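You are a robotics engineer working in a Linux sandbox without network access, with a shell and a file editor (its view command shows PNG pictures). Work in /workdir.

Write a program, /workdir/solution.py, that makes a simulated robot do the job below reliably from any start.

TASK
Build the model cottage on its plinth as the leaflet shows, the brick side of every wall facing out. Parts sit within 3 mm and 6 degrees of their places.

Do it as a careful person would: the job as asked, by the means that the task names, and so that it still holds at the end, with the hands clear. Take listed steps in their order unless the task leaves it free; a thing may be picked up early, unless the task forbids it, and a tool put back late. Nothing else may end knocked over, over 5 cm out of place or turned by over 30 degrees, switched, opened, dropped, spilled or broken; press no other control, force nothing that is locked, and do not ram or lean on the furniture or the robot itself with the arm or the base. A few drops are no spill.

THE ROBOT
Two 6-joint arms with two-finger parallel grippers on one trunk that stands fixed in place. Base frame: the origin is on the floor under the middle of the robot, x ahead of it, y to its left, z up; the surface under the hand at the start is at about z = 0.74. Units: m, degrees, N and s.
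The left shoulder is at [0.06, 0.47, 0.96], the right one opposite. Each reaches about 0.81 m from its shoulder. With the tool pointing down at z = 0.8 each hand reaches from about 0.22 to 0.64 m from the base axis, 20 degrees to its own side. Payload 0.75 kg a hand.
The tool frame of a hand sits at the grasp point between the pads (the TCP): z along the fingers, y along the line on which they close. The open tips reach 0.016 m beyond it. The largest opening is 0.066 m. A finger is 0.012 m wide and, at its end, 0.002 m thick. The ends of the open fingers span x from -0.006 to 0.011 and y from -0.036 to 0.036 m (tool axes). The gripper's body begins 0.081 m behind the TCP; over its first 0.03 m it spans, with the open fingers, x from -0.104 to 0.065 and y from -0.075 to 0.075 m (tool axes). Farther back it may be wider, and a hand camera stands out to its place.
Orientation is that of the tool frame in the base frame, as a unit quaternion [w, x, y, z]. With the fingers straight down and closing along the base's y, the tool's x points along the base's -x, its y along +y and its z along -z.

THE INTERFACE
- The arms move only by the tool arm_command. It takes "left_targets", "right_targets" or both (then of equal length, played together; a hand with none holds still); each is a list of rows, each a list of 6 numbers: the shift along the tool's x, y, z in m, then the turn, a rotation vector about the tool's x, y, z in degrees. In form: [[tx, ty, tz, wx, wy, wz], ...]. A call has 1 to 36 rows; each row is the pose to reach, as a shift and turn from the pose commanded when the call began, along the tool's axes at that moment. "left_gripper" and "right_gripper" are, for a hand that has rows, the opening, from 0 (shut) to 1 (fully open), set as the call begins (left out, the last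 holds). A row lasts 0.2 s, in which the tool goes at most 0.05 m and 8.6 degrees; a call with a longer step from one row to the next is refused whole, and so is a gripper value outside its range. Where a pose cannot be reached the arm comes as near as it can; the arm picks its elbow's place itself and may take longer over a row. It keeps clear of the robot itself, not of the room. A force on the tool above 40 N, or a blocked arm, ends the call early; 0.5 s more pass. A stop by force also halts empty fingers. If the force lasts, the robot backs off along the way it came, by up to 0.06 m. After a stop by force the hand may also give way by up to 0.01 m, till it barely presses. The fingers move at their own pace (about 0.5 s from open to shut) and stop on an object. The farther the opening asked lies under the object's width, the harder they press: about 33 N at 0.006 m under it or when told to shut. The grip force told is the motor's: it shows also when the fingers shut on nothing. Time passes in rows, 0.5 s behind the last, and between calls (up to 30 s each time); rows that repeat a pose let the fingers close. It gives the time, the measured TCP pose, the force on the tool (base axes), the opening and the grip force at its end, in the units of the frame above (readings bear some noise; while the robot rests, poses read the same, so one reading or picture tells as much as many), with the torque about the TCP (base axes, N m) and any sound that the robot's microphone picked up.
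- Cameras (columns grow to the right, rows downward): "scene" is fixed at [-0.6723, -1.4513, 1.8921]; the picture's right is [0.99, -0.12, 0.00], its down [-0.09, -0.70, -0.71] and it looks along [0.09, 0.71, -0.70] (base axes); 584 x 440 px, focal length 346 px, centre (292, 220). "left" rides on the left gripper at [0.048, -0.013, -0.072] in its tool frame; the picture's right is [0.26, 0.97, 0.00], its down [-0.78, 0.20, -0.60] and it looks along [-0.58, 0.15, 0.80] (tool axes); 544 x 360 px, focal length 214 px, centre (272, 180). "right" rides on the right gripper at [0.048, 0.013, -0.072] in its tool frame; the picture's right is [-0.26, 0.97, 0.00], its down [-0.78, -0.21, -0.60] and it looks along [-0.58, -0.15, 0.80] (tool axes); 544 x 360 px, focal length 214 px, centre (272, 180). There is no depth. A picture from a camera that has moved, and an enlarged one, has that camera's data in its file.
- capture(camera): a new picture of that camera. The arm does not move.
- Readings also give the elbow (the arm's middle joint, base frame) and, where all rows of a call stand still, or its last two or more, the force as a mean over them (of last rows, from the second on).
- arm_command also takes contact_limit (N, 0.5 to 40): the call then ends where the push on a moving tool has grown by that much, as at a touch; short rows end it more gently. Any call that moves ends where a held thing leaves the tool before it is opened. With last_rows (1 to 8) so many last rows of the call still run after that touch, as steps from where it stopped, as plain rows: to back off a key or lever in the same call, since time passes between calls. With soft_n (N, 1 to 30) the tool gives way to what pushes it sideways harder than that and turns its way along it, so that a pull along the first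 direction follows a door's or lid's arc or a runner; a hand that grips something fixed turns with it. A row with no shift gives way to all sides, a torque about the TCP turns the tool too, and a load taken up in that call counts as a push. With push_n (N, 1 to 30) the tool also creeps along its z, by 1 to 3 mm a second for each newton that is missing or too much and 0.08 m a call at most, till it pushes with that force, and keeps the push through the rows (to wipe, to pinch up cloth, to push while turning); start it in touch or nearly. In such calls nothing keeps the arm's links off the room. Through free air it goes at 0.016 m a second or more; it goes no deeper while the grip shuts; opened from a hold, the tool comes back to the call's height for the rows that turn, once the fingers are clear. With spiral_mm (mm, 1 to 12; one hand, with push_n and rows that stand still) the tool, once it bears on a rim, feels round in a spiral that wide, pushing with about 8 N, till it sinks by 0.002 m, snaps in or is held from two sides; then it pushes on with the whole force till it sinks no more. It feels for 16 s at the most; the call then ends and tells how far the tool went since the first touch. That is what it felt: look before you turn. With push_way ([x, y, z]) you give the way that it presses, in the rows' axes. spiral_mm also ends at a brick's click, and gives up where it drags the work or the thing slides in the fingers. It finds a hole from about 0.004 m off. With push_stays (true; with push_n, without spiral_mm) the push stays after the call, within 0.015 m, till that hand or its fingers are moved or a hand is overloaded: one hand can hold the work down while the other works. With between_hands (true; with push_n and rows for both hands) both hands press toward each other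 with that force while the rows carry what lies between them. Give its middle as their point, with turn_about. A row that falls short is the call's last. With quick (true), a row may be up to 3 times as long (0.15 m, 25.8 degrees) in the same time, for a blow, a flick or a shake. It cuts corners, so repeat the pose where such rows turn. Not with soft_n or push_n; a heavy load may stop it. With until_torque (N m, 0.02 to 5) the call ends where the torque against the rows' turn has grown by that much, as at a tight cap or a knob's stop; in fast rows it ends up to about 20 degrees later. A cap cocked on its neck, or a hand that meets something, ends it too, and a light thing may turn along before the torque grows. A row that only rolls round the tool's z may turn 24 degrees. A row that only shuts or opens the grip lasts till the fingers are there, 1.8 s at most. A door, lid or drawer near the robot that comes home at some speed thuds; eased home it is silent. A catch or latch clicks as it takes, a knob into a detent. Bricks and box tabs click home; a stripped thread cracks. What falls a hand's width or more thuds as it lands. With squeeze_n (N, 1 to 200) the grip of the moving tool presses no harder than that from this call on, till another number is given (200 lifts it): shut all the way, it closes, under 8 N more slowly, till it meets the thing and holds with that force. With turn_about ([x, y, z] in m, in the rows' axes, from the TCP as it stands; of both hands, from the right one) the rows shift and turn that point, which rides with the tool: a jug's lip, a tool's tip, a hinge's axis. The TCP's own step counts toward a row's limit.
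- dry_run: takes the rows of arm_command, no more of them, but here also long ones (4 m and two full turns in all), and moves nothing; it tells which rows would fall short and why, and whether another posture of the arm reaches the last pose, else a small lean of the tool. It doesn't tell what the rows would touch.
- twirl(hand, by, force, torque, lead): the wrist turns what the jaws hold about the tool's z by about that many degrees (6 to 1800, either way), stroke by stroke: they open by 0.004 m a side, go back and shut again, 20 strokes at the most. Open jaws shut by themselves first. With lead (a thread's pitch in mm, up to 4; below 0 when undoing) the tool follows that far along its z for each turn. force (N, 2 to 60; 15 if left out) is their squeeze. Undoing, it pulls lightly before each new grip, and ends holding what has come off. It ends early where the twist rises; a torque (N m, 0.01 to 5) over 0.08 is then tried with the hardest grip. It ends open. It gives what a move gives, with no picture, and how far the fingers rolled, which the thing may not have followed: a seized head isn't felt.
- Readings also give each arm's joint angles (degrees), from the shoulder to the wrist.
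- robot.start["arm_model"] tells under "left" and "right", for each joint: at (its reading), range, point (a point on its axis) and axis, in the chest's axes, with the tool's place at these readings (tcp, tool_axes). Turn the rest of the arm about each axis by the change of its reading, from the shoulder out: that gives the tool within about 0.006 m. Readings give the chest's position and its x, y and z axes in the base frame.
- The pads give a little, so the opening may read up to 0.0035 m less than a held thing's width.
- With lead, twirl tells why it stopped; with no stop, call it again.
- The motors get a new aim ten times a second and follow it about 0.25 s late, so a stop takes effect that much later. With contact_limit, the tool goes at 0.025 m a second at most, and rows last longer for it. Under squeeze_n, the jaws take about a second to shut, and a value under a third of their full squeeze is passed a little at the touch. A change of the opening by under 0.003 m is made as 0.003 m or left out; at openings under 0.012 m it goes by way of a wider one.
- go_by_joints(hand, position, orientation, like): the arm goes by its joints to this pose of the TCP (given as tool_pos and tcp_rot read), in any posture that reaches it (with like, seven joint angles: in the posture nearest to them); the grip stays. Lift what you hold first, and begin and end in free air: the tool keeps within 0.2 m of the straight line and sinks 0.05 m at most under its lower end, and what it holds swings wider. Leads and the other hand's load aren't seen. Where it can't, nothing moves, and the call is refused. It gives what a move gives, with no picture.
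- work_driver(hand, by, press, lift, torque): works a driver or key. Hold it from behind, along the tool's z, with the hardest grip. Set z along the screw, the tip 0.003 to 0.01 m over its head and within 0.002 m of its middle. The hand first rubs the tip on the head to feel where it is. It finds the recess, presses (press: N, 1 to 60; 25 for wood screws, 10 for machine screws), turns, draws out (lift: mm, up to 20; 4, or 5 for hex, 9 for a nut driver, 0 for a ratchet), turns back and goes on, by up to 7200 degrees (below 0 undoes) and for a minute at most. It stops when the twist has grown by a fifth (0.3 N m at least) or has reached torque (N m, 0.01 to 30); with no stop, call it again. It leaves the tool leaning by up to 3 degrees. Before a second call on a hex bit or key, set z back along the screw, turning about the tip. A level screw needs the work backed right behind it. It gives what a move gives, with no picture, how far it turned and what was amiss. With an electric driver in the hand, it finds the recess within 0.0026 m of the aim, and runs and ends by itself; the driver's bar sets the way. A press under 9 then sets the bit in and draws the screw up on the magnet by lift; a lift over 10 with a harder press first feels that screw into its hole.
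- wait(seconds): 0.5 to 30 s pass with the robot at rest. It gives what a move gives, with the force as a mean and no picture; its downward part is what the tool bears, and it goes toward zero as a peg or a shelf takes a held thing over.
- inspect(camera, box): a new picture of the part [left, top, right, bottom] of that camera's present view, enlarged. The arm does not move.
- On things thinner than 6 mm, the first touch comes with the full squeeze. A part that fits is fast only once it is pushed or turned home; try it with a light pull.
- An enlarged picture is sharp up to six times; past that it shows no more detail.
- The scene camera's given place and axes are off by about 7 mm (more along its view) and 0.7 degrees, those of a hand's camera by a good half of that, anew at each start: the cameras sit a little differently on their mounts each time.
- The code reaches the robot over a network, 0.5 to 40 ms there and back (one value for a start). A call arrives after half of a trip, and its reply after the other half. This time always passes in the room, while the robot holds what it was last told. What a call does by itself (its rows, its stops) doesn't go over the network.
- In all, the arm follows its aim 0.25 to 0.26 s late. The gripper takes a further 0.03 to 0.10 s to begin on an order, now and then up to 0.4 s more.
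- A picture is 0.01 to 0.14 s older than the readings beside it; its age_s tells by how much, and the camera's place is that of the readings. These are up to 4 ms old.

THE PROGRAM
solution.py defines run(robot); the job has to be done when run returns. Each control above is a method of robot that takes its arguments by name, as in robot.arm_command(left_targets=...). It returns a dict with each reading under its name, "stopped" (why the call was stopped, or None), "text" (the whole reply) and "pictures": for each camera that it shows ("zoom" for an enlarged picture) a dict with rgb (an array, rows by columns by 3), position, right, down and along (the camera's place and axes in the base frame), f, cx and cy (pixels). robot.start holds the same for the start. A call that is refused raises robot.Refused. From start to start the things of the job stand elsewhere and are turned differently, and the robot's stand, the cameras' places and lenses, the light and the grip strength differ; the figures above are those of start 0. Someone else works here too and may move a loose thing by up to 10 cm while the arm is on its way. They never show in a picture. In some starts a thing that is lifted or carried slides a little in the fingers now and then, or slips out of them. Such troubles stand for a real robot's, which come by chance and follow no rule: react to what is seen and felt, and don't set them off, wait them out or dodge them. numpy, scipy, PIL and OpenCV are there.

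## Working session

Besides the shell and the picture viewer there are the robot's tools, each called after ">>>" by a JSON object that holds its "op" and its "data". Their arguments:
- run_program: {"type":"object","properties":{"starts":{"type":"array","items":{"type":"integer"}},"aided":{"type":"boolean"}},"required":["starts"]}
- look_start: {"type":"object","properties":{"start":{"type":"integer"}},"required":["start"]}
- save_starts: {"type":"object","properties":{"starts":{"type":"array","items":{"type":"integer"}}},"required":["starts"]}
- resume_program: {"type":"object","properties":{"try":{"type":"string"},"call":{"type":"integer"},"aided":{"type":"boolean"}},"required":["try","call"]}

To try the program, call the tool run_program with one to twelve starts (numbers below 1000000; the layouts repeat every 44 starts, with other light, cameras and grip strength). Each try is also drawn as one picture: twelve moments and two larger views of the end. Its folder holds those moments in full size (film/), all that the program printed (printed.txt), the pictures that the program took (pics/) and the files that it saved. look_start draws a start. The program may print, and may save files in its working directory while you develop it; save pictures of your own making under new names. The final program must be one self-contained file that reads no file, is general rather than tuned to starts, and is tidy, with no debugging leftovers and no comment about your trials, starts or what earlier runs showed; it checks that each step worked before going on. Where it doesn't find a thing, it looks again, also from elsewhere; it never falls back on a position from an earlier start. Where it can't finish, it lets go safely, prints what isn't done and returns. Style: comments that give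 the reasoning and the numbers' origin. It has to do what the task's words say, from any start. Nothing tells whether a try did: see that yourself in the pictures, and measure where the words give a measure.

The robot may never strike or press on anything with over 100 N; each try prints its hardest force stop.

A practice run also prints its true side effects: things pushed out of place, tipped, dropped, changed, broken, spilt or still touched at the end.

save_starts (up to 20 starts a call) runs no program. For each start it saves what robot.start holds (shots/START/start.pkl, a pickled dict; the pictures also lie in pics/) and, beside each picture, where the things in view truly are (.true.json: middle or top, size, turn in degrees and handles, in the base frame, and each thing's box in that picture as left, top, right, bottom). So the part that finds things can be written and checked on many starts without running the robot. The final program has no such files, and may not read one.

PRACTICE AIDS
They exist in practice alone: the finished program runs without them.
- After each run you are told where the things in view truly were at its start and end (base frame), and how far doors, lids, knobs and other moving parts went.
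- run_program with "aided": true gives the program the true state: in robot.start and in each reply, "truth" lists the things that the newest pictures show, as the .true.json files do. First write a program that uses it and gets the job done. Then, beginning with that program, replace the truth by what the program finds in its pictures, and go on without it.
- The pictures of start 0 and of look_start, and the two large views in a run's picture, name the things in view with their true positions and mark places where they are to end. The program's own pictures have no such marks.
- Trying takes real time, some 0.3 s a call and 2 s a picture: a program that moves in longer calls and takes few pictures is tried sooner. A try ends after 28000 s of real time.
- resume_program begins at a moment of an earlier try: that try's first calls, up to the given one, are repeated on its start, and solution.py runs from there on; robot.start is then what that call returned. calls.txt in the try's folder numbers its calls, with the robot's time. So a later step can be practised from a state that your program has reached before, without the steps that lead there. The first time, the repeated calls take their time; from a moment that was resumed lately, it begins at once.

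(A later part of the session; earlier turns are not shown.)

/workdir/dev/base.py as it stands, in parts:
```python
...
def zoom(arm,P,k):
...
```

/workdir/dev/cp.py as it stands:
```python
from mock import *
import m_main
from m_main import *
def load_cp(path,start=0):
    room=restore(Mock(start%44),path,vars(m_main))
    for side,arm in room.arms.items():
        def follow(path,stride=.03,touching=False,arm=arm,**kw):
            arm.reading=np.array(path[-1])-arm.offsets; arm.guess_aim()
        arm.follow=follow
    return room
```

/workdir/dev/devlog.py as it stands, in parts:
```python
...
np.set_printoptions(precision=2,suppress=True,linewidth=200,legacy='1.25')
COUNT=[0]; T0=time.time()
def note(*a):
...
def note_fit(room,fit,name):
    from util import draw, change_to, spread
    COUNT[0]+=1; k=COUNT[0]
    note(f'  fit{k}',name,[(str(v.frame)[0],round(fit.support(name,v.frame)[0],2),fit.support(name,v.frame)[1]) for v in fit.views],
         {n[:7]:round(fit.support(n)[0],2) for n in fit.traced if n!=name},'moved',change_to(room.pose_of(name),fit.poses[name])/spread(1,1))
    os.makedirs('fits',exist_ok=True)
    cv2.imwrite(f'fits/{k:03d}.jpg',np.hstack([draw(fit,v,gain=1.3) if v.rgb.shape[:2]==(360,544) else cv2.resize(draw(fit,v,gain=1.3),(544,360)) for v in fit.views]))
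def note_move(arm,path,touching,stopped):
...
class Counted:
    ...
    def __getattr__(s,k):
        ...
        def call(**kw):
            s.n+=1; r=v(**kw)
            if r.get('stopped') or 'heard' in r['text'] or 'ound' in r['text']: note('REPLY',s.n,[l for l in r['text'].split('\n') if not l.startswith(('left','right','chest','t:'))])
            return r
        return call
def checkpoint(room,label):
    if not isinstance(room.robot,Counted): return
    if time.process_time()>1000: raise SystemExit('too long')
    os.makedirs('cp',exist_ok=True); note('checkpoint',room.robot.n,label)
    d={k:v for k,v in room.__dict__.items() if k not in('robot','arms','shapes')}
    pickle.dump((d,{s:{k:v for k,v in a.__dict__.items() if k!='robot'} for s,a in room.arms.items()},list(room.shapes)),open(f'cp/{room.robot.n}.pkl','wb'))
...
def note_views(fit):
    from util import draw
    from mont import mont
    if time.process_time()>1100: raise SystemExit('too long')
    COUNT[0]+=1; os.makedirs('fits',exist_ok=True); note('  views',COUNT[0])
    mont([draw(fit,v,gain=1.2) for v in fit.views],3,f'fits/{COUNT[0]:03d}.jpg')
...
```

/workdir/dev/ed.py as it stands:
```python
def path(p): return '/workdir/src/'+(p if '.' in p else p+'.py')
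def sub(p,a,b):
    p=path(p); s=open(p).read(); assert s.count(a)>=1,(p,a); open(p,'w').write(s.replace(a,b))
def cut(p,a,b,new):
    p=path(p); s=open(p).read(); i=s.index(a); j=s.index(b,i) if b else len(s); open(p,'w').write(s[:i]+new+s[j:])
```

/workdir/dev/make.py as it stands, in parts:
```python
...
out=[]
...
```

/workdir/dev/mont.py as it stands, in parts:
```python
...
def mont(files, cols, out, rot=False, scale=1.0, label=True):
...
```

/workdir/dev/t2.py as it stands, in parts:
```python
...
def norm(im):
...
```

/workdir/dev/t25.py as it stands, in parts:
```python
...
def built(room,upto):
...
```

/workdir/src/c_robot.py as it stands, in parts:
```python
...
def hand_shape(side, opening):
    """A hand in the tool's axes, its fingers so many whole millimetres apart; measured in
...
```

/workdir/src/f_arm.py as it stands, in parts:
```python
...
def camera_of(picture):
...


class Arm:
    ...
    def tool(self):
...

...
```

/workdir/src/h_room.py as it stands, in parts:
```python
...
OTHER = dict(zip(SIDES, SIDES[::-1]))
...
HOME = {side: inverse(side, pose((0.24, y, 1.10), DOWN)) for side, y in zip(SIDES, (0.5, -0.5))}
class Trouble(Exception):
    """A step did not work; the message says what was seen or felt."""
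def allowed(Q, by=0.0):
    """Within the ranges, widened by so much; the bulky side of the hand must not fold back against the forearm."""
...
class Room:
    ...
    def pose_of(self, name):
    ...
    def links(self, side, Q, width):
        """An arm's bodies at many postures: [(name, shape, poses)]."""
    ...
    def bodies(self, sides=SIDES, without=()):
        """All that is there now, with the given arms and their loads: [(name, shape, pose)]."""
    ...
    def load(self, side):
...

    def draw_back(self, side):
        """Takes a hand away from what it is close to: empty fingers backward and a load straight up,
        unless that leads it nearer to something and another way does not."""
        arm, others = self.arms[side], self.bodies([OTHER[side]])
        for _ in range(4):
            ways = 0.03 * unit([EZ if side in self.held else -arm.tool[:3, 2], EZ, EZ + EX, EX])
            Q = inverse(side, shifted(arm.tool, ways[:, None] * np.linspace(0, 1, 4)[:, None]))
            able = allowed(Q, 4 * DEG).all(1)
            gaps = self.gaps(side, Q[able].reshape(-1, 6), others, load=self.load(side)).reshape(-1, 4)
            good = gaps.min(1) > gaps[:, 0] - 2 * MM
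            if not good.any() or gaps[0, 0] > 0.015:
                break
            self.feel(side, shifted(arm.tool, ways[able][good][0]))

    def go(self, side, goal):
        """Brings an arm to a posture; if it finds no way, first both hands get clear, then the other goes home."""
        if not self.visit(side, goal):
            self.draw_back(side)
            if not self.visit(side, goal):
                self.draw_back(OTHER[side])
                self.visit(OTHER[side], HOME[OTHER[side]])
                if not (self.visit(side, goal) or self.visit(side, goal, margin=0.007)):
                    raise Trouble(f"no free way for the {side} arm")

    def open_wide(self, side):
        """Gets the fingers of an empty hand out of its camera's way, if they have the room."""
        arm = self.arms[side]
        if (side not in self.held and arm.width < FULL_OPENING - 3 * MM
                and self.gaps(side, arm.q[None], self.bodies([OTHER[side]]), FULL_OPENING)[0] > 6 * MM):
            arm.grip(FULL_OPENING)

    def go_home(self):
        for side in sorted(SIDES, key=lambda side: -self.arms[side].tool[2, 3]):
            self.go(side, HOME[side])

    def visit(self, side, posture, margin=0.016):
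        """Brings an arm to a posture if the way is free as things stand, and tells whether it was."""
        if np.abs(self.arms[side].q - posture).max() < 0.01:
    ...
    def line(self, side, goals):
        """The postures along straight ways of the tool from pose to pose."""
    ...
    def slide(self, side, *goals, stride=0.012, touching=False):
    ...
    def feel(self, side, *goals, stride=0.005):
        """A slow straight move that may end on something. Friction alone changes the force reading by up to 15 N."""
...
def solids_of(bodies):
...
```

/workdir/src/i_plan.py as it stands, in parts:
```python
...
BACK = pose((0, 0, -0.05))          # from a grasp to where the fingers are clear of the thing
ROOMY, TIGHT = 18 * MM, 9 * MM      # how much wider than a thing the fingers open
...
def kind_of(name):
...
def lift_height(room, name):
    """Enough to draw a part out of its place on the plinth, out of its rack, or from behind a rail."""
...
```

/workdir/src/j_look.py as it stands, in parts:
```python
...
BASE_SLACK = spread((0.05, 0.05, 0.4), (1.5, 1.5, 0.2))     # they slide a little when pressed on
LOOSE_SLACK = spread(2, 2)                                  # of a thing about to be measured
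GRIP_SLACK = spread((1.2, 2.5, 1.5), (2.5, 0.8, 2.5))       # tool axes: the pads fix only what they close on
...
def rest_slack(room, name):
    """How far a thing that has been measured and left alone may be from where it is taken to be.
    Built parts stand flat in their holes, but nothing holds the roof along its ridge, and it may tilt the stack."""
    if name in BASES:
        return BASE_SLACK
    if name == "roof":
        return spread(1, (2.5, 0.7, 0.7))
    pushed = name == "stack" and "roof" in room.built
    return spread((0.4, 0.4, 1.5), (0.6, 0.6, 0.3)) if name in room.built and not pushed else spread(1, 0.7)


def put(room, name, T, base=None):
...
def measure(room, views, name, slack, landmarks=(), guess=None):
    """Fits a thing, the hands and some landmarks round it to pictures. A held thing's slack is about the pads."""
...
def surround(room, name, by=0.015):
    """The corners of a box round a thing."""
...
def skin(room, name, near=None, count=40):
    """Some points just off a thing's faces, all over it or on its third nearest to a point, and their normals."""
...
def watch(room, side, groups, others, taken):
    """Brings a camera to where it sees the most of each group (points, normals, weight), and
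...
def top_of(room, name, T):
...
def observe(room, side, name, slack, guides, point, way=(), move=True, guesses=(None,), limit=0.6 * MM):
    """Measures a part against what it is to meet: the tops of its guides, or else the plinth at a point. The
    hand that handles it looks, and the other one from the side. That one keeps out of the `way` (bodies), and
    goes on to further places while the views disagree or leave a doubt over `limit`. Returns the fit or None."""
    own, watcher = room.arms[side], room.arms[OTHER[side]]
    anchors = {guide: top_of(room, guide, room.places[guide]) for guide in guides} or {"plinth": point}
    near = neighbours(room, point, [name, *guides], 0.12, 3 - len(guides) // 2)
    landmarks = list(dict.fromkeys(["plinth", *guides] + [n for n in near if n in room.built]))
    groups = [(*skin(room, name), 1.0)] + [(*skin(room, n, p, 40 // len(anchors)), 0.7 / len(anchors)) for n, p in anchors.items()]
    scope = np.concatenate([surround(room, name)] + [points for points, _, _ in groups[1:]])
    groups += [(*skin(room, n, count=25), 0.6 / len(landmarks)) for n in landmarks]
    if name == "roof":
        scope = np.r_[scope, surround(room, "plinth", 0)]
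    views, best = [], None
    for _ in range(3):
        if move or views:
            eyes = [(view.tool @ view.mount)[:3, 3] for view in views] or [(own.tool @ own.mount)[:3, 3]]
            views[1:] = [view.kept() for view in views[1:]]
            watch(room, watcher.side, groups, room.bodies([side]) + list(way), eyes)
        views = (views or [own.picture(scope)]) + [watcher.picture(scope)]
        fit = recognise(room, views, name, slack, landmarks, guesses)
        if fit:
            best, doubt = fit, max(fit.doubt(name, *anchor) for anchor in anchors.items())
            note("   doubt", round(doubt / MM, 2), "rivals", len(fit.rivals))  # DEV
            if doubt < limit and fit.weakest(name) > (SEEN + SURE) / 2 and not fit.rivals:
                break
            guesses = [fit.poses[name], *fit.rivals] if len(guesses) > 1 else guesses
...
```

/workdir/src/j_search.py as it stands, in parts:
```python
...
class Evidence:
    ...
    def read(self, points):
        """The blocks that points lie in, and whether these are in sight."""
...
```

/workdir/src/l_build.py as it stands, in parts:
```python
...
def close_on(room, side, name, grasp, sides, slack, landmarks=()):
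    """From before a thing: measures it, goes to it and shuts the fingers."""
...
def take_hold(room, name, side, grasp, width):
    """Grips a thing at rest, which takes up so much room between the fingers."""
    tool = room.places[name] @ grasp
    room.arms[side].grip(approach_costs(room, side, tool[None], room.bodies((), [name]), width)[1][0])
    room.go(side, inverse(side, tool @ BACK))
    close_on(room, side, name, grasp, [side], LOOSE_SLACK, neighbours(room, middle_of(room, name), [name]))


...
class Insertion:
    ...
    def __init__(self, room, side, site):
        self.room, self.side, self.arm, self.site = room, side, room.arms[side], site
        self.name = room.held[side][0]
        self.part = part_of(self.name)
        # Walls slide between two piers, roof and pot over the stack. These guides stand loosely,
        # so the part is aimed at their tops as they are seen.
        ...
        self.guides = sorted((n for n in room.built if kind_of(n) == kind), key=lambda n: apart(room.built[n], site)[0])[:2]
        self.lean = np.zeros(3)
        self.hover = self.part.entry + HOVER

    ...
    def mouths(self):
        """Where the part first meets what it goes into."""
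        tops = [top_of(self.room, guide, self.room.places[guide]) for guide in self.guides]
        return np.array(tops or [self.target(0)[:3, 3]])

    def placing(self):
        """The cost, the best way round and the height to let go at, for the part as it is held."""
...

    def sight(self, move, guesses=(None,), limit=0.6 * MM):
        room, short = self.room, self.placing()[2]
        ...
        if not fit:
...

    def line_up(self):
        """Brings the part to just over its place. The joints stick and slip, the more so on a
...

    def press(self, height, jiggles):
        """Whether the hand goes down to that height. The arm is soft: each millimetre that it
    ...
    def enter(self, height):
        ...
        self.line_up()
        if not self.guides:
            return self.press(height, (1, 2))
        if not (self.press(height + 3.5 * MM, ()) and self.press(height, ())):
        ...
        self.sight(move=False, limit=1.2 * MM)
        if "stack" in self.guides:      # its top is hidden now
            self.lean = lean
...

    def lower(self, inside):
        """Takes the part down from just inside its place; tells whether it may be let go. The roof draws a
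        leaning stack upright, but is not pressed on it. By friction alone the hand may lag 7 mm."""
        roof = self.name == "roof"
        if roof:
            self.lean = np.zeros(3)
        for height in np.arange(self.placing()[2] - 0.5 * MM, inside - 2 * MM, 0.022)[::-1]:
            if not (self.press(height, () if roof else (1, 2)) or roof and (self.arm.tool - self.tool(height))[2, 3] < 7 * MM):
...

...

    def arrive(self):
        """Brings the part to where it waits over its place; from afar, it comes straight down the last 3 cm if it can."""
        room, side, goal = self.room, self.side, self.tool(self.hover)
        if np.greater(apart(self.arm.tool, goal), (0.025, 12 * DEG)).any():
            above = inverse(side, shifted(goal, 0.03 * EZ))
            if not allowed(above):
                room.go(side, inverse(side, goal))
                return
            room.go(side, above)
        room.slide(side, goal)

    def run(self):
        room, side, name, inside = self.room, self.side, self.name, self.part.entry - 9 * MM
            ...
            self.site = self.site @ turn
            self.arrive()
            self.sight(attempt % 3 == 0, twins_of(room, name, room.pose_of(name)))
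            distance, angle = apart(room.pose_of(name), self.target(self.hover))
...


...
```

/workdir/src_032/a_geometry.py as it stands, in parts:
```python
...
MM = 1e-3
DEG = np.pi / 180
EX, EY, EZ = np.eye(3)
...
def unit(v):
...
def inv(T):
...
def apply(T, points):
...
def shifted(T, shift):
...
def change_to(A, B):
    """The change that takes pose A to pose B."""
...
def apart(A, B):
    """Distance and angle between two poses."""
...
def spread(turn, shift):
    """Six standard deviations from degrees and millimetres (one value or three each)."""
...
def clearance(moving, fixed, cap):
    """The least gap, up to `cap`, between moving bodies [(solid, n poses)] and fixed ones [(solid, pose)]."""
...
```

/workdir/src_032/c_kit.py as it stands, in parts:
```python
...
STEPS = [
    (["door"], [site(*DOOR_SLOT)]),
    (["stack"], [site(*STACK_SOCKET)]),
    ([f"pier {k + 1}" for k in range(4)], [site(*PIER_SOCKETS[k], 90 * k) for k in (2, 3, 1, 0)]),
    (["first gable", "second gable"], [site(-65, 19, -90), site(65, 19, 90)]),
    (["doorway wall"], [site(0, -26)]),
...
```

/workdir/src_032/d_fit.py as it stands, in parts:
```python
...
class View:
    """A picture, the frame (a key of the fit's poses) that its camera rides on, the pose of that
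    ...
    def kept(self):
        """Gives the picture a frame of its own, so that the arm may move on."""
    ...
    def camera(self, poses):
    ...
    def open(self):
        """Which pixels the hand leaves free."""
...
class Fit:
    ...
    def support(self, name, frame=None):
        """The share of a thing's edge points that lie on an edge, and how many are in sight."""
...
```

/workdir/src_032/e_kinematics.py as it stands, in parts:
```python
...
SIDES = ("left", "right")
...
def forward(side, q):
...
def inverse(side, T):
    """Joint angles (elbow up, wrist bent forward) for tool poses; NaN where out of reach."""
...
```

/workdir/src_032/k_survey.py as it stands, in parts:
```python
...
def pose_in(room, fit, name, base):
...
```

```bash
cd /workdir/dev; cat > e.py <<'EOF'
from ed import *
cut('h_room','    def draw_back(self, side):','    def open_wide','''    def draw_back(self, side):
        """Takes a hand away from what it is close to: empty fingers backward and a load straight up,
        unless another way gets it clear much sooner."""
        arm, others = self.arms[side], self.bodies([OTHER[side]])
        for _ in range(4):
            ways = 0.03 * unit([EZ if side in self.held else -arm.tool[:3, 2], EZ, EZ + EX, EX, EY, -EY])
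            Q = inverse(side, shifted(arm.tool, ways[:, None] * np.linspace(0, 1, 4)[:, None]))
            able = allowed(Q, 4 * DEG).all(1)
            if not able.any():
                break
            gaps = self.gaps(side, Q[able].reshape(-1, 6), others, load=self.load(side)).reshape(-1, 4)
            merit = np.where(gaps.min(1) > gaps[:, 0] - 2 * MM, gaps.sum(1) + 0.03 * (np.flatnonzero(able) == 0), -np.inf)
            if gaps[0, 0] > 0.015 or merit.max() == -np.inf:
                break
            self.feel(side, shifted(arm.tool, ways[able][merit.argmax()]))

    def send_home(self, side):
        self.draw_back(side)
        self.visit(side, HOME[side])

    def go(self, side, goal, onward=()):
        """Brings an arm to a posture, from which its hand is to go straight on to the poses `onward`.
        The other arm goes home if it is in the way."""
        other, Q = OTHER[side], np.array([goal, *(inverse(side, tool) for tool in onward)])
        if not np.isfinite(goal).all():
            raise Trouble(f"a pose is out of the {side} arm's reach")
        theirs = [body for body in self.bodies([other]) if body[0] not in self.places]
        if other not in self.held and self.gaps(side, Q[np.isfinite(Q).all(1)], theirs, load=self.load(side)).min() < 0.022:
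            self.send_home(other)
        if not self.visit(side, goal):
            self.draw_back(side)
            if not self.visit(side, goal):
                self.send_home(other)
                if not (self.visit(side, goal) or self.visit(side, goal, margin=0.007)):
                    raise Trouble(f"no free way for the {side} arm")

''')
sub('l_build',"    room.go(side, inverse(side, tool @ BACK))\n    close_on(room, side, name, grasp, [side]","    room.go(side, inverse(side, tool @ BACK), [tool, shifted(tool, EZ * lift_height(room, name))])\n    close_on(room, side, name, grasp, [side]")
cut('l_build','    def arrive(self):','    def run(self):','''    def arrive(self):
        """Brings the part to where it waits over its place, and tells whether that was far.
        If so it comes straight down the last 3 cm, as far as the arm's reach allows."""
        room, side, goal = self.room, self.side, self.tool(self.hover)
        far = np.greater(apart(self.arm.tool, goal), (0.025, 12 * DEG)).any()
        if far:
            above = inverse(side, shifted(goal, 0.03 * EZ))
            room.go(side, above if allowed(above) else inverse(side, goal), self.way())
        room.slide(side, goal)
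        return far

''')
sub('l_build','''            self.arrive()
            self.sight(attempt % 3 == 0, twins''','''            self.sight(self.arrive() or attempt % 3 == 0, twins''')
cut('l_build','    def sight(self','    def line_up','''    def way(self):
        """The hand's poses from waiting to drawing back."""
        last = self.tool(self.placing()[2])
        return np.array([self.tool(self.hover), self.tool(self.part.entry), last, last @ BACK])

    def sight(self, move, guesses=(None,), limit=0.6 * MM):
        room = self.room
        way = [("unknown", shape, T) for q in inverse(self.side, self.way()) if np.isfinite(q).all()
               for _, shape, T in room.links(self.side, q, self.part.width + ROOMY)]
        fit = observe(room, self.side, self.name, GRIP_SLACK, self.guides, self.mouths().mean(0), way, move, guesses, limit)
        if not fit:
            raise Trouble(f"the {self.name} is not seen in the hand")
        if self.guides:
            back = room.places["plinth"] @ inv(fit.poses["plinth"])
            self.lean = (np.mean([top_of(room, n, back @ fit.poses[n]) for n in self.guides], 0) - self.mouths().mean(0)) * [1, 1, 0]

''')
cut('l_build','        # Walls slide between two piers','        self.lean = np.zeros(3)','''        # Walls slide between two piers, and the pot goes on the stack. These guides stand loosely, so the
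        # part is aimed at their tops as they are seen. The roof hides the stack, and is aimed by the plinth.
        kind = "stack" if self.name == "pot" else "pier" if self.part.entry > 0.05 else None
        self.guides = sorted((n for n in room.built if kind_of(n) == kind), key=lambda n: apart(room.built[n], site)[0])[:2]
''')
sub('l_build','''        tops = [top_of(self.room, guide, self.room.places[guide]) for guide in self.guides]
''','''        tops = [top_of(self.room, n, self.room.places[n]) for n in (["stack"] if self.name == "roof" else self.guides)]
''')
sub('l_build','''        if not self.guides:
            return self.press(height, (1, 2))''','''        if not self.guides and self.name != "roof":
            return self.press(height, (1, 2))''')
sub('l_build','''        if "stack" in self.guides:      # its top is hidden now''','''        if self.name == "pot":      # which hides the stack's top now''')
sub('l_build','''The roof draws a
        leaning stack upright, but is not pressed on it. By friction alone the hand may lag 7 mm."""
        roof = self.name == "roof"
        if roof:
            self.lean = np.zeros(3)
''','''The roof is
        not pressed on the stack, nor left on it; by friction alone the hand may lag 7 mm."""
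        roof = self.name == "roof"
''')
sub('j_look','''    landmarks = list(dict.fromkeys(["plinth", *guides] + [n for n in near if n in room.built]))
    groups = [(*skin(room, name), 1.0)] + [(*skin(room, n, p, 40 // len(anchors)), 0.7 / len(anchors)) for n, p in anchors.items()]
''','''    eyes = [(own.tool @ own.mount)[:3, 3]]
    focus = anchors
    if name == "roof":      # it hides what is near, and its place along the ridge shows only from the side
        near, focus, eyes = room.built, {"plinth": None}, eyes + [apply(room.pose_of(name), EX)] * 2
    landmarks = list(dict.fromkeys(["plinth", *guides] + [n for n in near if n in room.built and n != name]))
    groups = [(*skin(room, name), 1.0)] + [(*skin(room, n, p, 40 // len(focus)), 0.7 / len(focus)) for n, p in focus.items()]
''')
sub('j_look','''    if name == "roof":
        scope = np.r_[scope, surround(room, "plinth", 0)]
''','')
sub('j_look','''            eyes = [(view.tool @ view.mount)[:3, 3] for view in views] or [(own.tool @ own.mount)[:3, 3]]
            views[1:] = [view.kept() for view in views[1:]]
            watch(room, watcher.side, groups, room.bodies([side]) + list(way), eyes)''','''            views[1:] = [view.kept() for view in views[1:]]
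            watch(room, watcher.side, groups, room.bodies([side]) + list(way), [(view.tool @ view.mount)[:3, 3] for view in views] or eyes)''')
# truth logging
s=open('devlog.py').read()
if 'TRUTH' not in s:
    s=s.replace("s.n+=1; r=v(**kw)\n","s.n+=1; r=v(**kw)\n            TRUTH.update({t['name']:t for t in (r.get('truth') or [])} if not isinstance(r.get('truth'),dict) else {t['name']:t for t in r['truth']['things']})\n")
    s=s.replace("COUNT=[0];","TRUTH={}; COUNT=[0];")
    s=s.replace("    os.makedirs('fits',exist_ok=True)\n    cv2.imwrite(f'fits/{k:03d}.jpg'","""    if name=='roof' and 'slate roof' in TRUTH and 'cottage plinth' in TRUTH and 'plinth' in fit.poses:
        P=fit.poses['plinth']; c=fit.poses['roof'][:3,:3]@room.shapes['roof'].middle+fit.poses['roof'][:3,3]
        note('    roof error', ((c-P[:3,3]+[0,0,.013])-(np.array(TRUTH['slate roof']['centre'])-TRUTH['cottage plinth']['centre']))@P[:3,:3]*1e3)
    os.makedirs('fits',exist_ok=True)\n    cv2.imwrite(f'fits/{k:03d}.jpg'""")
    s=s.replace("    if time.process_time()>1000: raise SystemExit('too long')","    if time.process_time()>1300: raise SystemExit('too long')\n    if os.path.exists('/workdir/dev/stop.txt') and open('/workdir/dev/stop.txt').read().strip() in label: raise SystemExit('stop')")
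    s=s.replace("if time.process_time()>1100","if time.process_time()>1400")
    open('devlog.py','w').write(s)
EOF
python e.py; cd ..; python dev/make.py dev; echo "before lamp" > dev/stop.txt; echo /workdir/runs/035_start108/cp/492.pkl > dev/resume.txt; sed -n '/^def observe/,$p' src/j_look.py
```

```text
def observe(room, side, name, slack, guides, point, way=(), move=True, guesses=(None,), limit=0.6 * MM):
    """Measures a part against what it is to meet: the tops of its guides, or else the plinth at a point. The
    hand that handles it looks, and the other one from the side. That one keeps out of the `way` (bodies), and
    goes on to further places while the views disagree or leave a doubt over `limit`. Returns the fit or None."""
    own, watcher = room.arms[side], room.arms[OTHER[side]]
    anchors = {guide: top_of(room, guide, room.places[guide]) for guide in guides} or {"plinth": point}
    near = neighbours(room, point, [name, *guides], 0.12, 3 - len(guides) // 2)
    eyes = [(own.tool @ own.mount)[:3, 3]]
    focus = anchors
    if name == "roof":      # it hides what is near, and its place along the ridge shows only from the side
        near, focus, eyes = room.built, {"plinth": None}, eyes + [apply(room.pose_of(name), EX)] * 2
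    landmarks = list(dict.fromkeys(["plinth", *guides] + [n for n in near if n in room.built and n != name]))
    groups = [(*skin(room, name), 1.0)] + [(*skin(room, n, p, 40 // len(focus)), 0.7 / len(focus)) for n, p in focus.items()]
    scope = np.concatenate([surround(room, name)] + [points for points, _, _ in groups[1:]])
    groups += [(*skin(room, n, count=25), 0.6 / len(landmarks)) for n in landmarks]
    views, best = [], None
    for _ in range(3):
        if move or views:
            views[1:] = [view.kept() for view in views[1:]]
            watch(room, watcher.side, groups, room.bodies([side]) + list(way), [(view.tool @ view.mount)[:3, 3] for view in views] or eyes)
        views = (views or [own.picture(scope)]) + [watcher.picture(scope)]
        fit = recognise(room, views, name, slack, landmarks, guesses)
        if fit:
            best, doubt = fit, max(fit.doubt(name, *anchor) for anchor in anchors.items())
            note("   doubt", round(doubt / MM, 2), "rivals", len(fit.rivals))  # DEV
            if doubt < limit and fit.weakest(name) > (SEEN + SURE) / 2 and not fit.rivals:
                break
            guesses = [fit.poses[name], *fit.rivals] if len(guesses) > 1 else guesses
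    if best:
        adopt(room, best, name)
    return best
```

>>> {"op": "resume_program", "data": {"try": "035_start108", "call": 492, "aided": true}}

```text
start 108: the program crashed; ended at 1648 s after 20 calls; force stops 0; side effects: none; picture: runs/036_start108/film.png
truly, at the start (base frame, m): cottage plinth middle [0.435, 0.002, 0.753], turned -85.0 degrees; corner pier middle [0.476, 0.124, 0.772], turned 2.0 degrees; corner pier middle [0.374, 0.2, 0.794], turned -90.0 degrees; corner pier middle [0.361, 0.126, 0.752], turned -99.0 degrees; corner pier middle [0.567, 0.169, 0.783], turned -114.0 degrees; doorway wall middle [0.295, 0.333, 0.786], turned -90.0 degrees; weathered wall middle [0.36, 0.333, 0.786], turned -90.0 degrees; gable wall middle [0.435, 0.333, 0.81], turned -90.0 degrees; gable wall middle [0.51, 0.333, 0.81], turned -90.0 degrees; model door middle [0.351, -0.174, 0.79], turned -88.0 degrees; chimney stack middle [0.357, -0.344, 0.839], turned -88.0 degrees; model lamp post middle [0.354, -0.239, 0.799], turned -88.0 degrees; slate roof middle [0.499, -0.234, 0.784], turned -88.0 degrees; chimney pot middle [0.431, -0.356, 0.76], turned -88.0 degrees; roof parts board middle [0.439, -0.256, 0.753], turned -88.0 degrees; wall parts board middle [0.41, 0.285, 0.755], turned -90.0 degrees
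truly, at the end (base frame, m): cottage plinth middle [0.435, 0.003, 0.753], turned -85.0 degrees; corner pier middle [0.503, -0.057, 0.794], turned 95.0 degrees; corner pier middle [0.414, -0.064, 0.794], turned 5.0 degrees; corner pier middle [0.403, 0.065, 0.794], turned -85.0 degrees; corner pier middle [0.493, 0.073, 0.794], turned -175.0 degrees; doorway wall middle [0.409, 0.0, 0.802], turned -85.0 degrees; weathered wall middle [0.497, 0.009, 0.802], turned 95.0 degrees; gable wall middle [0.447, 0.069, 0.826], turned -174.0 degrees; gable wall middle [0.458, -0.06, 0.826], turned 5.0 degrees; model door middle [0.414, 0.023, 0.79], turned -85.0 degrees; chimney stack middle [0.456, -0.026, 0.84], turned -86.0 degrees; model lamp post middle [0.354, -0.239, 0.799], turned -88.0 degrees; slate roof middle [0.453, 0.005, 0.866], turned -85.0 degrees; wall parts board middle [0.409, 0.285, 0.755], turned -90.0 degrees; cottage leaflet middle [0.708, 0.022, 0.873], turned -88.0 degrees; roof parts board middle [0.439, -0.256, 0.753], turned -88.0 degrees
stop
```

```bash
cd /workdir/runs; cut -c1-260 036_start108/log.txt; ls 036_start108/fits
```

```text
[2120    4] checkpoint 492 before roof
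[2121    4] plan roof [('right', array([-25.,  -0.,  68.]), array([-0.5 ,  0.  , -0.87]))]
[2121    4] checkpoint 492 holding roof
[2166    9]   fit1 roof [('r', 0.77, 69), ('l', 0.63, 197)] {'plinth': 0.76, 'door': 0.81, 'stack': 0.51, 'pier 3': 0.0, 'pier 4': 0.41, 'pier 1': 0.68, 'pier 2': 0.58, 'first g': 0.64, 'second ': 0.89, 'doorway': 0.68, 'weather': 0.89} moved [ 0.42 -0.57  1.1
[2166    9]     roof error [-0.31 -1.84 -0.12]
[2166    9]    doubt 0.76 rivals 0
[2203   25]   fit2 roof [('r', 0.74, 67), ('1', 0.62, 152), ('l', 0.56, 117)] {'plinth': 0.71, 'door': 0.69, 'stack': 0.45, 'pier 3': 0.0, 'pier 4': 0.56, 'pier 1': 0.44, 'pier 2': 0.6, 'first g': 0.58, 'second ': 0.57, 'doorway': 0.69, 'weather': 0.75} moved 
[2203   25]     roof error [ 0.78  2.12 -3.28]
[2204   25]    doubt 0.57 rivals 0
[2204   25] hover roof lean [0. 0. 0.] [-0.19  0.94 -0.1  -0.34 -0.37 -2.73]
[2220   25]   line up [ 0.13 -0.26 -1.84]
[2223   25]   press None 37 [-0.22 -0.11  0.07  0.3  -0.22 -0.22] [9.6 9.1 0.4]
[2226   25]   press None 33 [-0.1  -0.03  0.08 -0.39  0.15 -1.06] [10.   9.6 -0.9]
[2231   28]   fit3 roof [('r', 0.73, 66), ('l', 0.65, 154)] {'plinth': 0.74, 'door': 0.4, 'stack': 0.54, 'pier 3': 0.0, 'pier 4': 0.67, 'pier 1': 0.0, 'pier 2': 0.64, 'first g': 0.55, 'second ': 0.0, 'doorway': 0.0, 'weather': 0.0} moved [ 0.05 -0.11  0.8  -0.
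[2231   28]     roof error [0.25 0.62 1.17]
[2231   28]    doubt 0.69 rivals 0
[2231   28]   entered [-0.85  0.22  0.73]
[2242   28]   press None 21 [-0.01 -0.29  0.08  0.86 -0.7   0.82] [1.5 1.2 2. ]
[2247   28]   press None 0 [ 0.09 -0.14  0.04 -0.08 -0.01  1.86] [1.8 1.4 2.2]
[2247   28] seat 1.3265380903915158 [1.8 1.4 2.2]
[2260   32]   fit4 roof [('r', 0.7, 117), ('l', 0.68, 213)] {'plinth': 0.8, 'door': 0.0, 'stack': 0.66, 'pier 3': 0.0, 'pier 4': 0.78, 'pier 1': 0.0, 'pier 2': 0.75, 'first g': 0.56, 'second ': 0.0, 'doorway': 0.0, 'weather': 0.0} moved [ 0.34  0.33 -0.02 -0.4
[2260   32]     roof error [0.41 0.41 0.38]
[2260   32]    doubt 0.41 rivals 0
[2260   32] judge roof True [ 0.34  0.33  0.02 -0.69  0.18 -0.11]
001.jpg
002.jpg
003.jpg
004.jpg
```

```bash
cd /workdir/runs; python ../dev/mont.py 1 /tmp/m.png 036_start108/fits/002.jpg 036_start108/fits/003.jpg 036_start108/fits/004.jpg; grep fit2 036_start108/log.txt
```

```text
[2203   25]   fit2 roof [('r', 0.74, 67), ('1', 0.62, 152), ('l', 0.56, 117)] {'plinth': 0.71, 'door': 0.69, 'stack': 0.45, 'pier 3': 0.0, 'pier 4': 0.56, 'pier 1': 0.44, 'pier 2': 0.6, 'first g': 0.58, 'second ': 0.57, 'doorway': 0.69, 'weather': 0.75} moved [-0.18  0.8  -0.16 -0.15  0.81 -2.47]
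```

View /tmp/m.png

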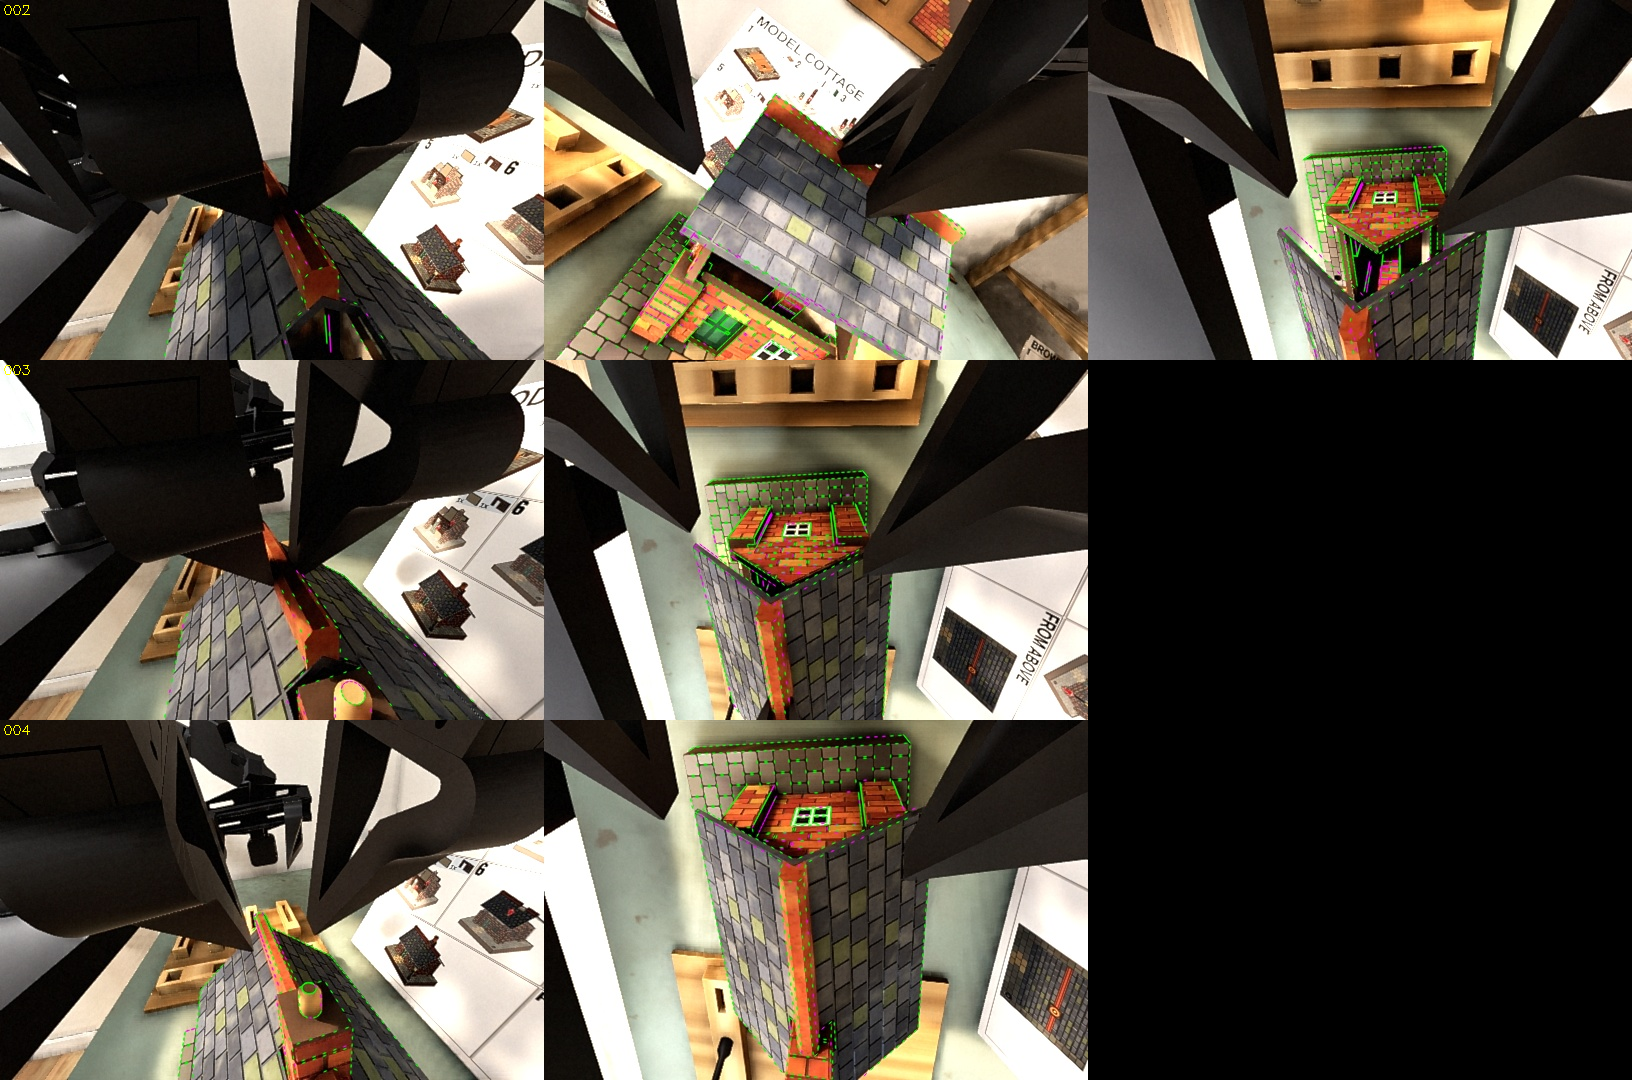

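```bash
cd /workdir/runs; rm ../dev/stop.txt; awk '/TROUBLE/{p=1} p' 035_start153/log.txt | grep -E "pier 4|plan" | head -12 | cut -c1-220; grep -E "likeliest pier" 035_start153/log.txt | cut -c1-200;  echo; awk '/TROUBLE/{p=1} p' 035_start161/log.txt | grep -E "pier 3|plan" | head -12 | cut -c1-220; cat ../dev/util.py | head -60; cd ../dev; cat > t41.py <<'EOF'
from cp import *
room=load_cp('/workdir/runs/035_start161/cp/166.pkl',161)
a=room.arms['left']; print(a.q/DEG,a.tool[:3,3],a.tool[:3,:3],a.width, room.blocked[0][1][:3,3])
for tool in (a.tool, room.blocked[0][1]):
  q=inverse('left',inv(a.bias)@tool)
  for b in room.bodies(['right']):
    g=[clearance([(s,T)],solids_of([b]),0.05)[0] for s,T in solids_of(room.links('left',q[None],a.width))]
    if min(g)<0.025: print('   ',b[0],np.round(np.array(g)*1e3), b[2][:3,3])
  print()
EOF
OMP_NUM_THREADS=1 python t41.py
```

```text
[2470  470] TROUBLE no arm can both take the pier 4 and build it in
[2638  500]   fit43 pier 4 [('1', 0.49, 174), ('1', 0.64, 38), ('1', 0.56, 107), ('1', 0.55, 229)] {'wall bo': 0.62} moved [ 2.49 -1.84 -0.29 -1.   -0.98  4.99]
[2638  500] judge pier 4 False [108.66  29.45 112.84 158.78 177.74  -7.76]
[2700  507] checkpoint 295 before pier 4
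[2704  509] plan pier 4 [('left', array([ 0.,  0., 30.]), array([-0., -1.,  0.])), ('right', array([ 0.,  0., 61.]), array([-0.45,  0.  , -0.89]))]
[2712  509]   fit48 pier 4 [('l', 0.44, 150)] {} moved [ 1.01 -0.02  1.04  0.22 -0.98 -1.32]
[2718  511]   fit49 pier 4 [('l', 0.61, 165)] {} moved [  8.89  -1.28   2.18   4.51  -5.09 -16.42]
[2721  511]   fit50 pier 4 [('l', 0.58, 148)] {} moved [ 2.79 -1.88  0.2  -0.54  2.45  2.32]
[2724  512]   fit51 pier 4 [('l', 0.62, 176)] {} moved [ 1.19 -0.04 -0.15 -0.34  1.87  1.79]
[2725  512] close pier 4 [-0.26  0.15  0.18  0.15  0.21  2.41] [-8.5  3.2  2.6]
[2728  512] lifted pier 4 0.023 [ 2.2 -1.2 -3.4]
[2750  514]   fit52 pier 4 [('l', 0.49, 160), ('r', 0.6, 140)] {} moved [ 2.32 -1.29  3.11  0.73  1.97  1.24]
[ 670  117]   likeliest pier 1 [0.43 0.15 0.76] 1124 ['0.63/234', '0.58/223', '0.58/200', '0.57/155']
[ 741  128]   likeliest pier 1 [0.43 0.15 0.76] 548 ['0.70/75', '0.64/85', '0.59/52', '0.45/51']
[ 883  152]   likeliest pier 1 [0.43 0.15 0.75] 1193 ['0.68/189', '0.61/188', '0.54/110', '0.53/122']
[ 959  169]   likeliest pier 2 [0.36 0.14 0.75] 870 ['0.66/143', '0.60/108', '0.60/91', '0.59/88']
[1041  181]   likeliest pier 2 [0.36 0.14 0.76] 536 ['0.70/51', '0.63/32', '0.56/21', '0.48/27']
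[1091  198]   likeliest pier 3 [0.31 0.24 0.76] 882 ['0.65/117', '0.61/55', '0.54/63', '0.49/26']
[1159  210]   likeliest pier 3 [0.31 0.24 0.76] 519 ['0.72/39', '0.62/16', '0.56/27', '0.56/14']
[1184  221]   likeliest pier 4 [0.58 0.24 0.75] 355 ['0.66/100', '0.63/74', '0.57/62', '0.55/63']
[1254  235]   likeliest pier 4 [0.58 0.24 0.75] 571 ['0.50/106', '0.47/73', '0.48/48', '0.43/61']
[1335  258]   likeliest pier 4 [0.58 0.24 0.75] 1221 ['0.44/253', '0.46/154', '0.42/149', '0.37/128']
[1364  270]   likeliest pier 4 [0.56 0.24 0.75] 381 ['0.55/56', '0.50/38', '0.49/36', '0.49/26']
[1444  282]   likeliest pier 4 [0.57 0.24 0.76] 653 ['0.51/103', '0.50/78', '0.49/69', '0.37/31']
[1543  309]   likeliest pier 4 [0.58 0.24 0.75] 1194 ['0.49/239', '0.46/147', '0.45/88', '0.42/109']

[1273  214] TROUBLE the left hand met something on its way to the pier 3
[1382  236]   fit26 pier 3 [('1', 0.69, 166), ('1', 0.6, 250), ('1', 0.63, 7), ('1', 0.66, 218)] {'wall bo': 0.61} moved [-0.91 -0.96 -1.45  1.76  2.43  0.5 ]
[1383  236] judge pier 3 False [ -0.27  -0.43 -12.13 141.08 104.48 -10.01]
[1478  255] plan pier 3 [('left', array([ 0.,  0., 61.]), array([-0.71,  0.  , -0.71])), ('right', array([ 0.,  0., 10.]), array([0., 0., 1.])), ('left', array([ 0.,  0., 30.]), array([-1.,  0.,  0.])), ('right', array([
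[1490  255]   fit33 pier 3 [('l', 0.76, 172)] {} moved [ 0.59  0.76 -0.94 -0.98 -3.45 -1.04]
[1493  255] close pier 3 [-0.16 -0.02  0.12  0.23 -0.81 -0.05] [-8.2  6.4  2.3]
[1497  255] lifted pier 3 0.0231 [-0.4  0.9 -3. ]
[1515  256]   fit34 pier 3 [('l', 0.67, 196), ('r', 0.7, 135)] {} moved [-0.85 -1.07 -1.53 -1.5   4.74 -2.72]
[1520  257]   fit35 pier 3 [('l', 0.67, 195), ('r', 0.7, 134)] {} moved [ 0.2  -0.18 -0.01  0.19  0.12  1.23]
[1525  257] close pier 3 [ 0.3  -0.34 -0.28  1.61 -0.27  1.09] [-0.9 -5.7 -2. ]
[1539  258]   fit36 pier 3 [('l', 0.75, 111), ('r', 0.67, 129)] {} moved [-1.29  0.96 -0.63 -0.05 -1.15  2.21]
[1543  258] close pier 3 [ 0.23 -0.15 -0.13  0.16 -0.67 -1.01] [-2.3  4.3 -2. ]
import sys, pickle, time, glob, json, os
sys.path.insert(0,'/workdir/src'); sys.path.insert(0,'/workdir/dev')
from d_fit import *
from mont import mont
np.set_printoptions(precision=2,suppress=True,linewidth=170)
def campose(p):
    U,_,V=np.linalg.svd(np.stack([p['right'],p['down'],p['along']],1)); return pose(p['position'],U@V)
def readpose(r,side):
    q=r[side+'_tcp_rot']; return pose(r[side+'_tool_pos'],Rotation.from_quat([q[1],q[2],q[3],q[0]]).as_matrix())
def draw(fit,view,k=1,gain=1.0):
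    im=cv2.convertScaleAbs(view.rgb[:,:,::-1].copy(),alpha=gain)
    if k!=1: im=cv2.resize(im,None,fx=k,fy=k,interpolation=cv2.INTER_CUBIC)
    for t in fit.traces:
        if t.view is view:
            px,n=t.lay(fit.poses)
            w=t.pull(fit.poses,1.8)[3]/t.worth if hasattr(t,'offsets') else np.ones(len(px))
            for p,nn,ww in zip((px+.5)*k-.5,n,w):
                d=np.array([nn[1],-nn[0]])*1.5*k
                cv2.line(im,tuple(np.round((p-d)*16).astype(int)),tuple(np.round((p+d)*16).astype(int)),(0,255,0) if ww>0.4 else (255,0,255),1,cv2.LINE_AA,4)
    return cv2.rotate(im,cv2.ROTATE_180)
[-44.07  60.96  54.84  64.32  41.38 -89.87] [0.63 0.09 0.81] [[-0.58 -0.06  0.81]
 [-0.04  1.    0.04]
 [-0.81 -0.   -0.58]] 0.0409 [0.62 0.09 0.79]
    second gable [45. 50. 47. 50. 45. 50. 22. 50. 50. 50. 50. 50. 50.] [0.56 0.23 0.75]
    pier 2 [50. 50. 49. 50. 40. 44. 19. 23. 50. 12. 17. 14. 50.] [0.5  0.1  0.77]
    pier 3 [ 4. 14. 33. 33. 35. 35. 50. 50. 50. 50. 50. 50. 50.] [0.63 0.09 0.76]
    pier 4 [50. 50. 50. 50. 50. 50. 25. 50. 50. 50. 50. 50. 50.] [0.53 0.2  0.76]

    wall board [22. 22. 23. 23. 33. 36. 50. 50. 50. 21. 32. 50. 50.] [0.46 0.19 0.74]
    second gable [41. 50. 44. 50. 41. 50. 16. 50. 50. 50. 50. 50. 50.] [0.56 0.23 0.75]
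    pier 2 [50. 50. 45. 49. 37. 41. 16. 11. 50.  8. 13.  1. 49.] [0.5  0.1  0.77]
    pier 3 [ 9. 10. 36. 36. 29. 29. 50. 50. 50. 50. 50. 50. 50.] [0.63 0.09 0.76]
    pier 4 [48. 50. 50. 50. 49. 50. 21. 50. 50. 50. 50. 50. 50.] [0.53 0.2  0.76]
```

```bash
cd /workdir/dev; cat > t42.py <<'EOF'
from cp import *
from PIL import Image
def load_view(room,f):
    d=json.load(open(f)); d['rgb']=np.array(Image.open(f[:-5]+'.png').convert('RGB'))
    cam=camera_of(d); best=None
    for s in SIDES:
        a=room.arms[s]; q=inverse(s,cam@inv(a.told_mount))
        if np.isfinite(q).all() and s==d.get('of',d.get('camera',s)): best=s,q
    return d,best
if __name__=='__main__':
    f=sorted(glob.glob('/workdir/runs/035_start157/pics/*zoom.json'))[-1]; print(json.load(open(f))); print(open('/workdir/runs/035_start157/calls.txt').read()[-600:])
EOF
python t42.py; grep -n "def patch" -A22 ../src/b_shape.py; grep -n "def edge" -A12 ../src/b_shape.py
```

```text
{'position': [0.2352, 0.0011, 1.1113], 'right': [0.8314, 0.1192, 0.5428], 'down': [-0.0766, -0.9427, 0.3245], 'along': [0.5504, -0.3114, -0.7747], 'f': 432.4, 'cx': 242.7, 'cy': 364.0, 'age_s': 0.024}
rm_command
473 1381.6 s arm_command
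474 1381.7 s inspect
475 1381.7 s inspect
476 1390.3 s arm_command
477 1390.3 s inspect
478 1393.9 s arm_command
479 1395.8 s arm_command
480 1395.8 s inspect
481 1395.9 s inspect
482 1402.0 s arm_command
483 1408.2 s arm_command
484 1410.9 s arm_command
485 1413.5 s arm_command
486 1419.9 s arm_command
487 1420.0 s inspect
488 1427.8 s arm_command
489 1430.9 s arm_command
490 1430.9 s inspect
491 1436.3 s arm_command
492 1439.2 s arm_command
493 1439.3 s inspect
494 1443.9 s arm_command
495 1443.9 s inspect
496 1458.0 s arm_command
497 1462.5 s arm_command

42:    def patch(self, corners, face, material, where=None):
43-        """A rectangle of one material; `where` picks the points that belong to it."""
44-        corner, u, _, v = np.array(corners, float)
45-        u, v = u - corner, v - corner
46-        nu, nv = (max(1, round(np.linalg.norm(w) / (1.8 * self.pitch))) for w in (u, v))
47-        area = np.linalg.norm(np.cross(u, v)) / (nu * nv) * MM * MM
48-        for i, j in itertools.product(range(nu), range(nv)):
49-            p = corner + u * (i + 0.5) / nu + v * (j + 0.5) / nv
50-            if where is None or where(p):
51-                self._patches.append(np.r_[p * MM, unit(face), area, MATERIALS.index(material)])
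52-
53-    def solid(self, corners):
54-        self.solids.append(Solid(np.array(corners, float) * MM))
55-
56-    def creases(self, corners, rise, skip=(), ends=(0, 1), material=None):
57-        """The edges of a figure swept along `rise`, but for the sides in `skip`; the figure's
58-        corners run anticlockwise as seen from the end of `rise`."""
59-        low, rise = np.array(corners, float), np.array(rise, float)
60-        walls = unit(np.cross(np.roll(low, -1, 0) - low, rise))
61-        for i, (a, b) in enumerate(zip(low, np.roll(low, -1, 0))):
62-            if np.cross(walls[i - 1], walls[i]) @ rise > 0 and not {i, (i - 1) % len(low)} & set(skip):
63-                self.edge(a, a + rise, walls[i], walls[i - 1])
64-            if i not in skip:
22:    def edge(self, a, b, face, other=None, side=None, tone=ANY, fine=False):
23-        """A straight edge on one face, or between two. `tone` is the change of colour toward
24-        `side`. Fine edges repeat every few millimetres and so help only a fit that is nearly right."""
25-        a, b = np.array(a, float), np.array(b, float)
26-        n = max(1, round(np.linalg.norm(b - a) / self.pitch))
27-        face = unit(face)
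28-        other = face if other is None else unit(other)
29-        side = -unit(face + other) if side is None else unit(side)
30-        for t in (np.arange(n) + 0.5) / n:
31-            self._edges.append([(a + t * (b - a)) * MM, unit(b - a), side, tone, face, other])
32-            self._fine.append(fine)
33-
34-    def outline(self, corners, face, tone, skip=(), fine=False):
```

```bash
cd /workdir/dev; cat > t42.py <<'EOF'
from cp import *
from PIL import Image
def last_cp(run): return sorted(glob.glob(run+'/cp/*.pkl'),key=lambda p:int(p.split('/')[-1][:-4]))[-1]
def load_view(room,f,probe='plinth'):
    d=json.load(open(f)); d['rgb']=np.array(Image.open(f[:-5]+'.png').convert('RGB'))
    cam=camera_of(d); out=[]
    for s in SIDES:
        a=room.arms[s]; q=inverse(s,cam@inv(a.told_mount))
        if np.isfinite(q).all() and allowed(q+a.offsets,8*DEG):
            v=View(d,s,forward(s,q+a.offsets),a.mount,hand_shape(s,66)).kept()
            fit=measure(room,[v],probe,BASE_SLACK,['roof']); out.append((fit.support(probe)[0]+fit.support('roof')[0],v))
    return max(out,key=lambda o:o[0])[1]
def built_room(run,start):
    room=load_cp(last_cp(run),start); room.held={}
    put(room,'pot',room.places['plinth']@STEPS[-1][1][0],'plinth'); room.built['pot']=STEPS[-1][1][0]
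    return room
if __name__=='__main__':
  keep=[]
  for st in (157,158,160,161):
    run=f'/workdir/runs/035_start{st}'; room=built_room(run,st)
    views=[load_view(room,f) for f in sorted(glob.glob(run+'/pics/*zoom.json'))[-4:]]
    fit=measure(room,views,'roof',LOOSE_SLACK,['plinth']+[n for n in room.built if n!='roof'])
    print(st,fit.support('roof'),change_to(room.places['roof'],pose_in(room,fit,'roof','plinth'))/spread(1,1))
    keep+=[(v.rgb,v.f,v.centre,inv(fit.poses['roof'])@v.camera(fit.poses)) for v in views]
  pickle.dump(keep,open('/tmp/roofviews.pkl','wb'))
EOF
OMP_NUM_THREADS=1 python t42.py; cat > t43.py <<'EOF'
from util import *
keep=pickle.load(open('/tmp/roofviews.pkl','rb')); K=5
for sign in (-1,1):
    ims=[]
    x=np.arange(-90,90,1/K); s=np.arange(0,95,1/K); X,S=np.meshgrid(x,s)
    c,sn=65/np.hypot(65,56.5),56.5/np.hypot(65,56.5)
    P=np.dstack([X,sign*S*c,63-S*sn])*1e-3; n=np.array([0,sign*sn,c])
    for rgb,f,cen,cam in keep:
        d=cam[:3,3]-P[len(s)//2,len(x)//2]; q=unit(d)@n*f/np.linalg.norm(d)
        L=(P-cam[:3,3])@cam[:3,:3]; px=(L[...,:2]*f/L[...,2:]+cen).astype(np.float32)
        im=cv2.remap(rgb[:,:,::-1],px,None,cv2.INTER_CUBIC); im=cv2.convertScaleAbs(im,alpha=100/np.median(im[im>0]))
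        for u in range(-80,81,20): cv2.line(im,((u+90)*K,0),((u+90)*K,10),(0,255,255))
        for u in range(0,91,10): cv2.line(im,(0,u*K),(10,u*K),(0,255,255))
        ims.append((q,im))
    ims.sort(key=lambda a:-a[0]); mont([i for _,i in ims[:2]],2,f'/tmp/slope{sign}.png')
mont(['/tmp/slope-1.png','/tmp/slope1.png'],1,'/tmp/m.png',label=False)
EOF
python t43.py
```

```text
157 (0.7123470723319025, 749) [-0.11  0.06  0.38  0.04  1.57 -0.32]
158 (0.728705625766612, 799) [ 0.04  0.33  0.12 -0.85  1.19 -0.47]
160 (0.6870405786108505, 978) [-0.05  0.18 -0.11 -1.07  0.21 -0.38]
161 (0.6811302283159016, 795) [ 0.07  0.25 -0.31 -0.58  1.1  -0.44]
```

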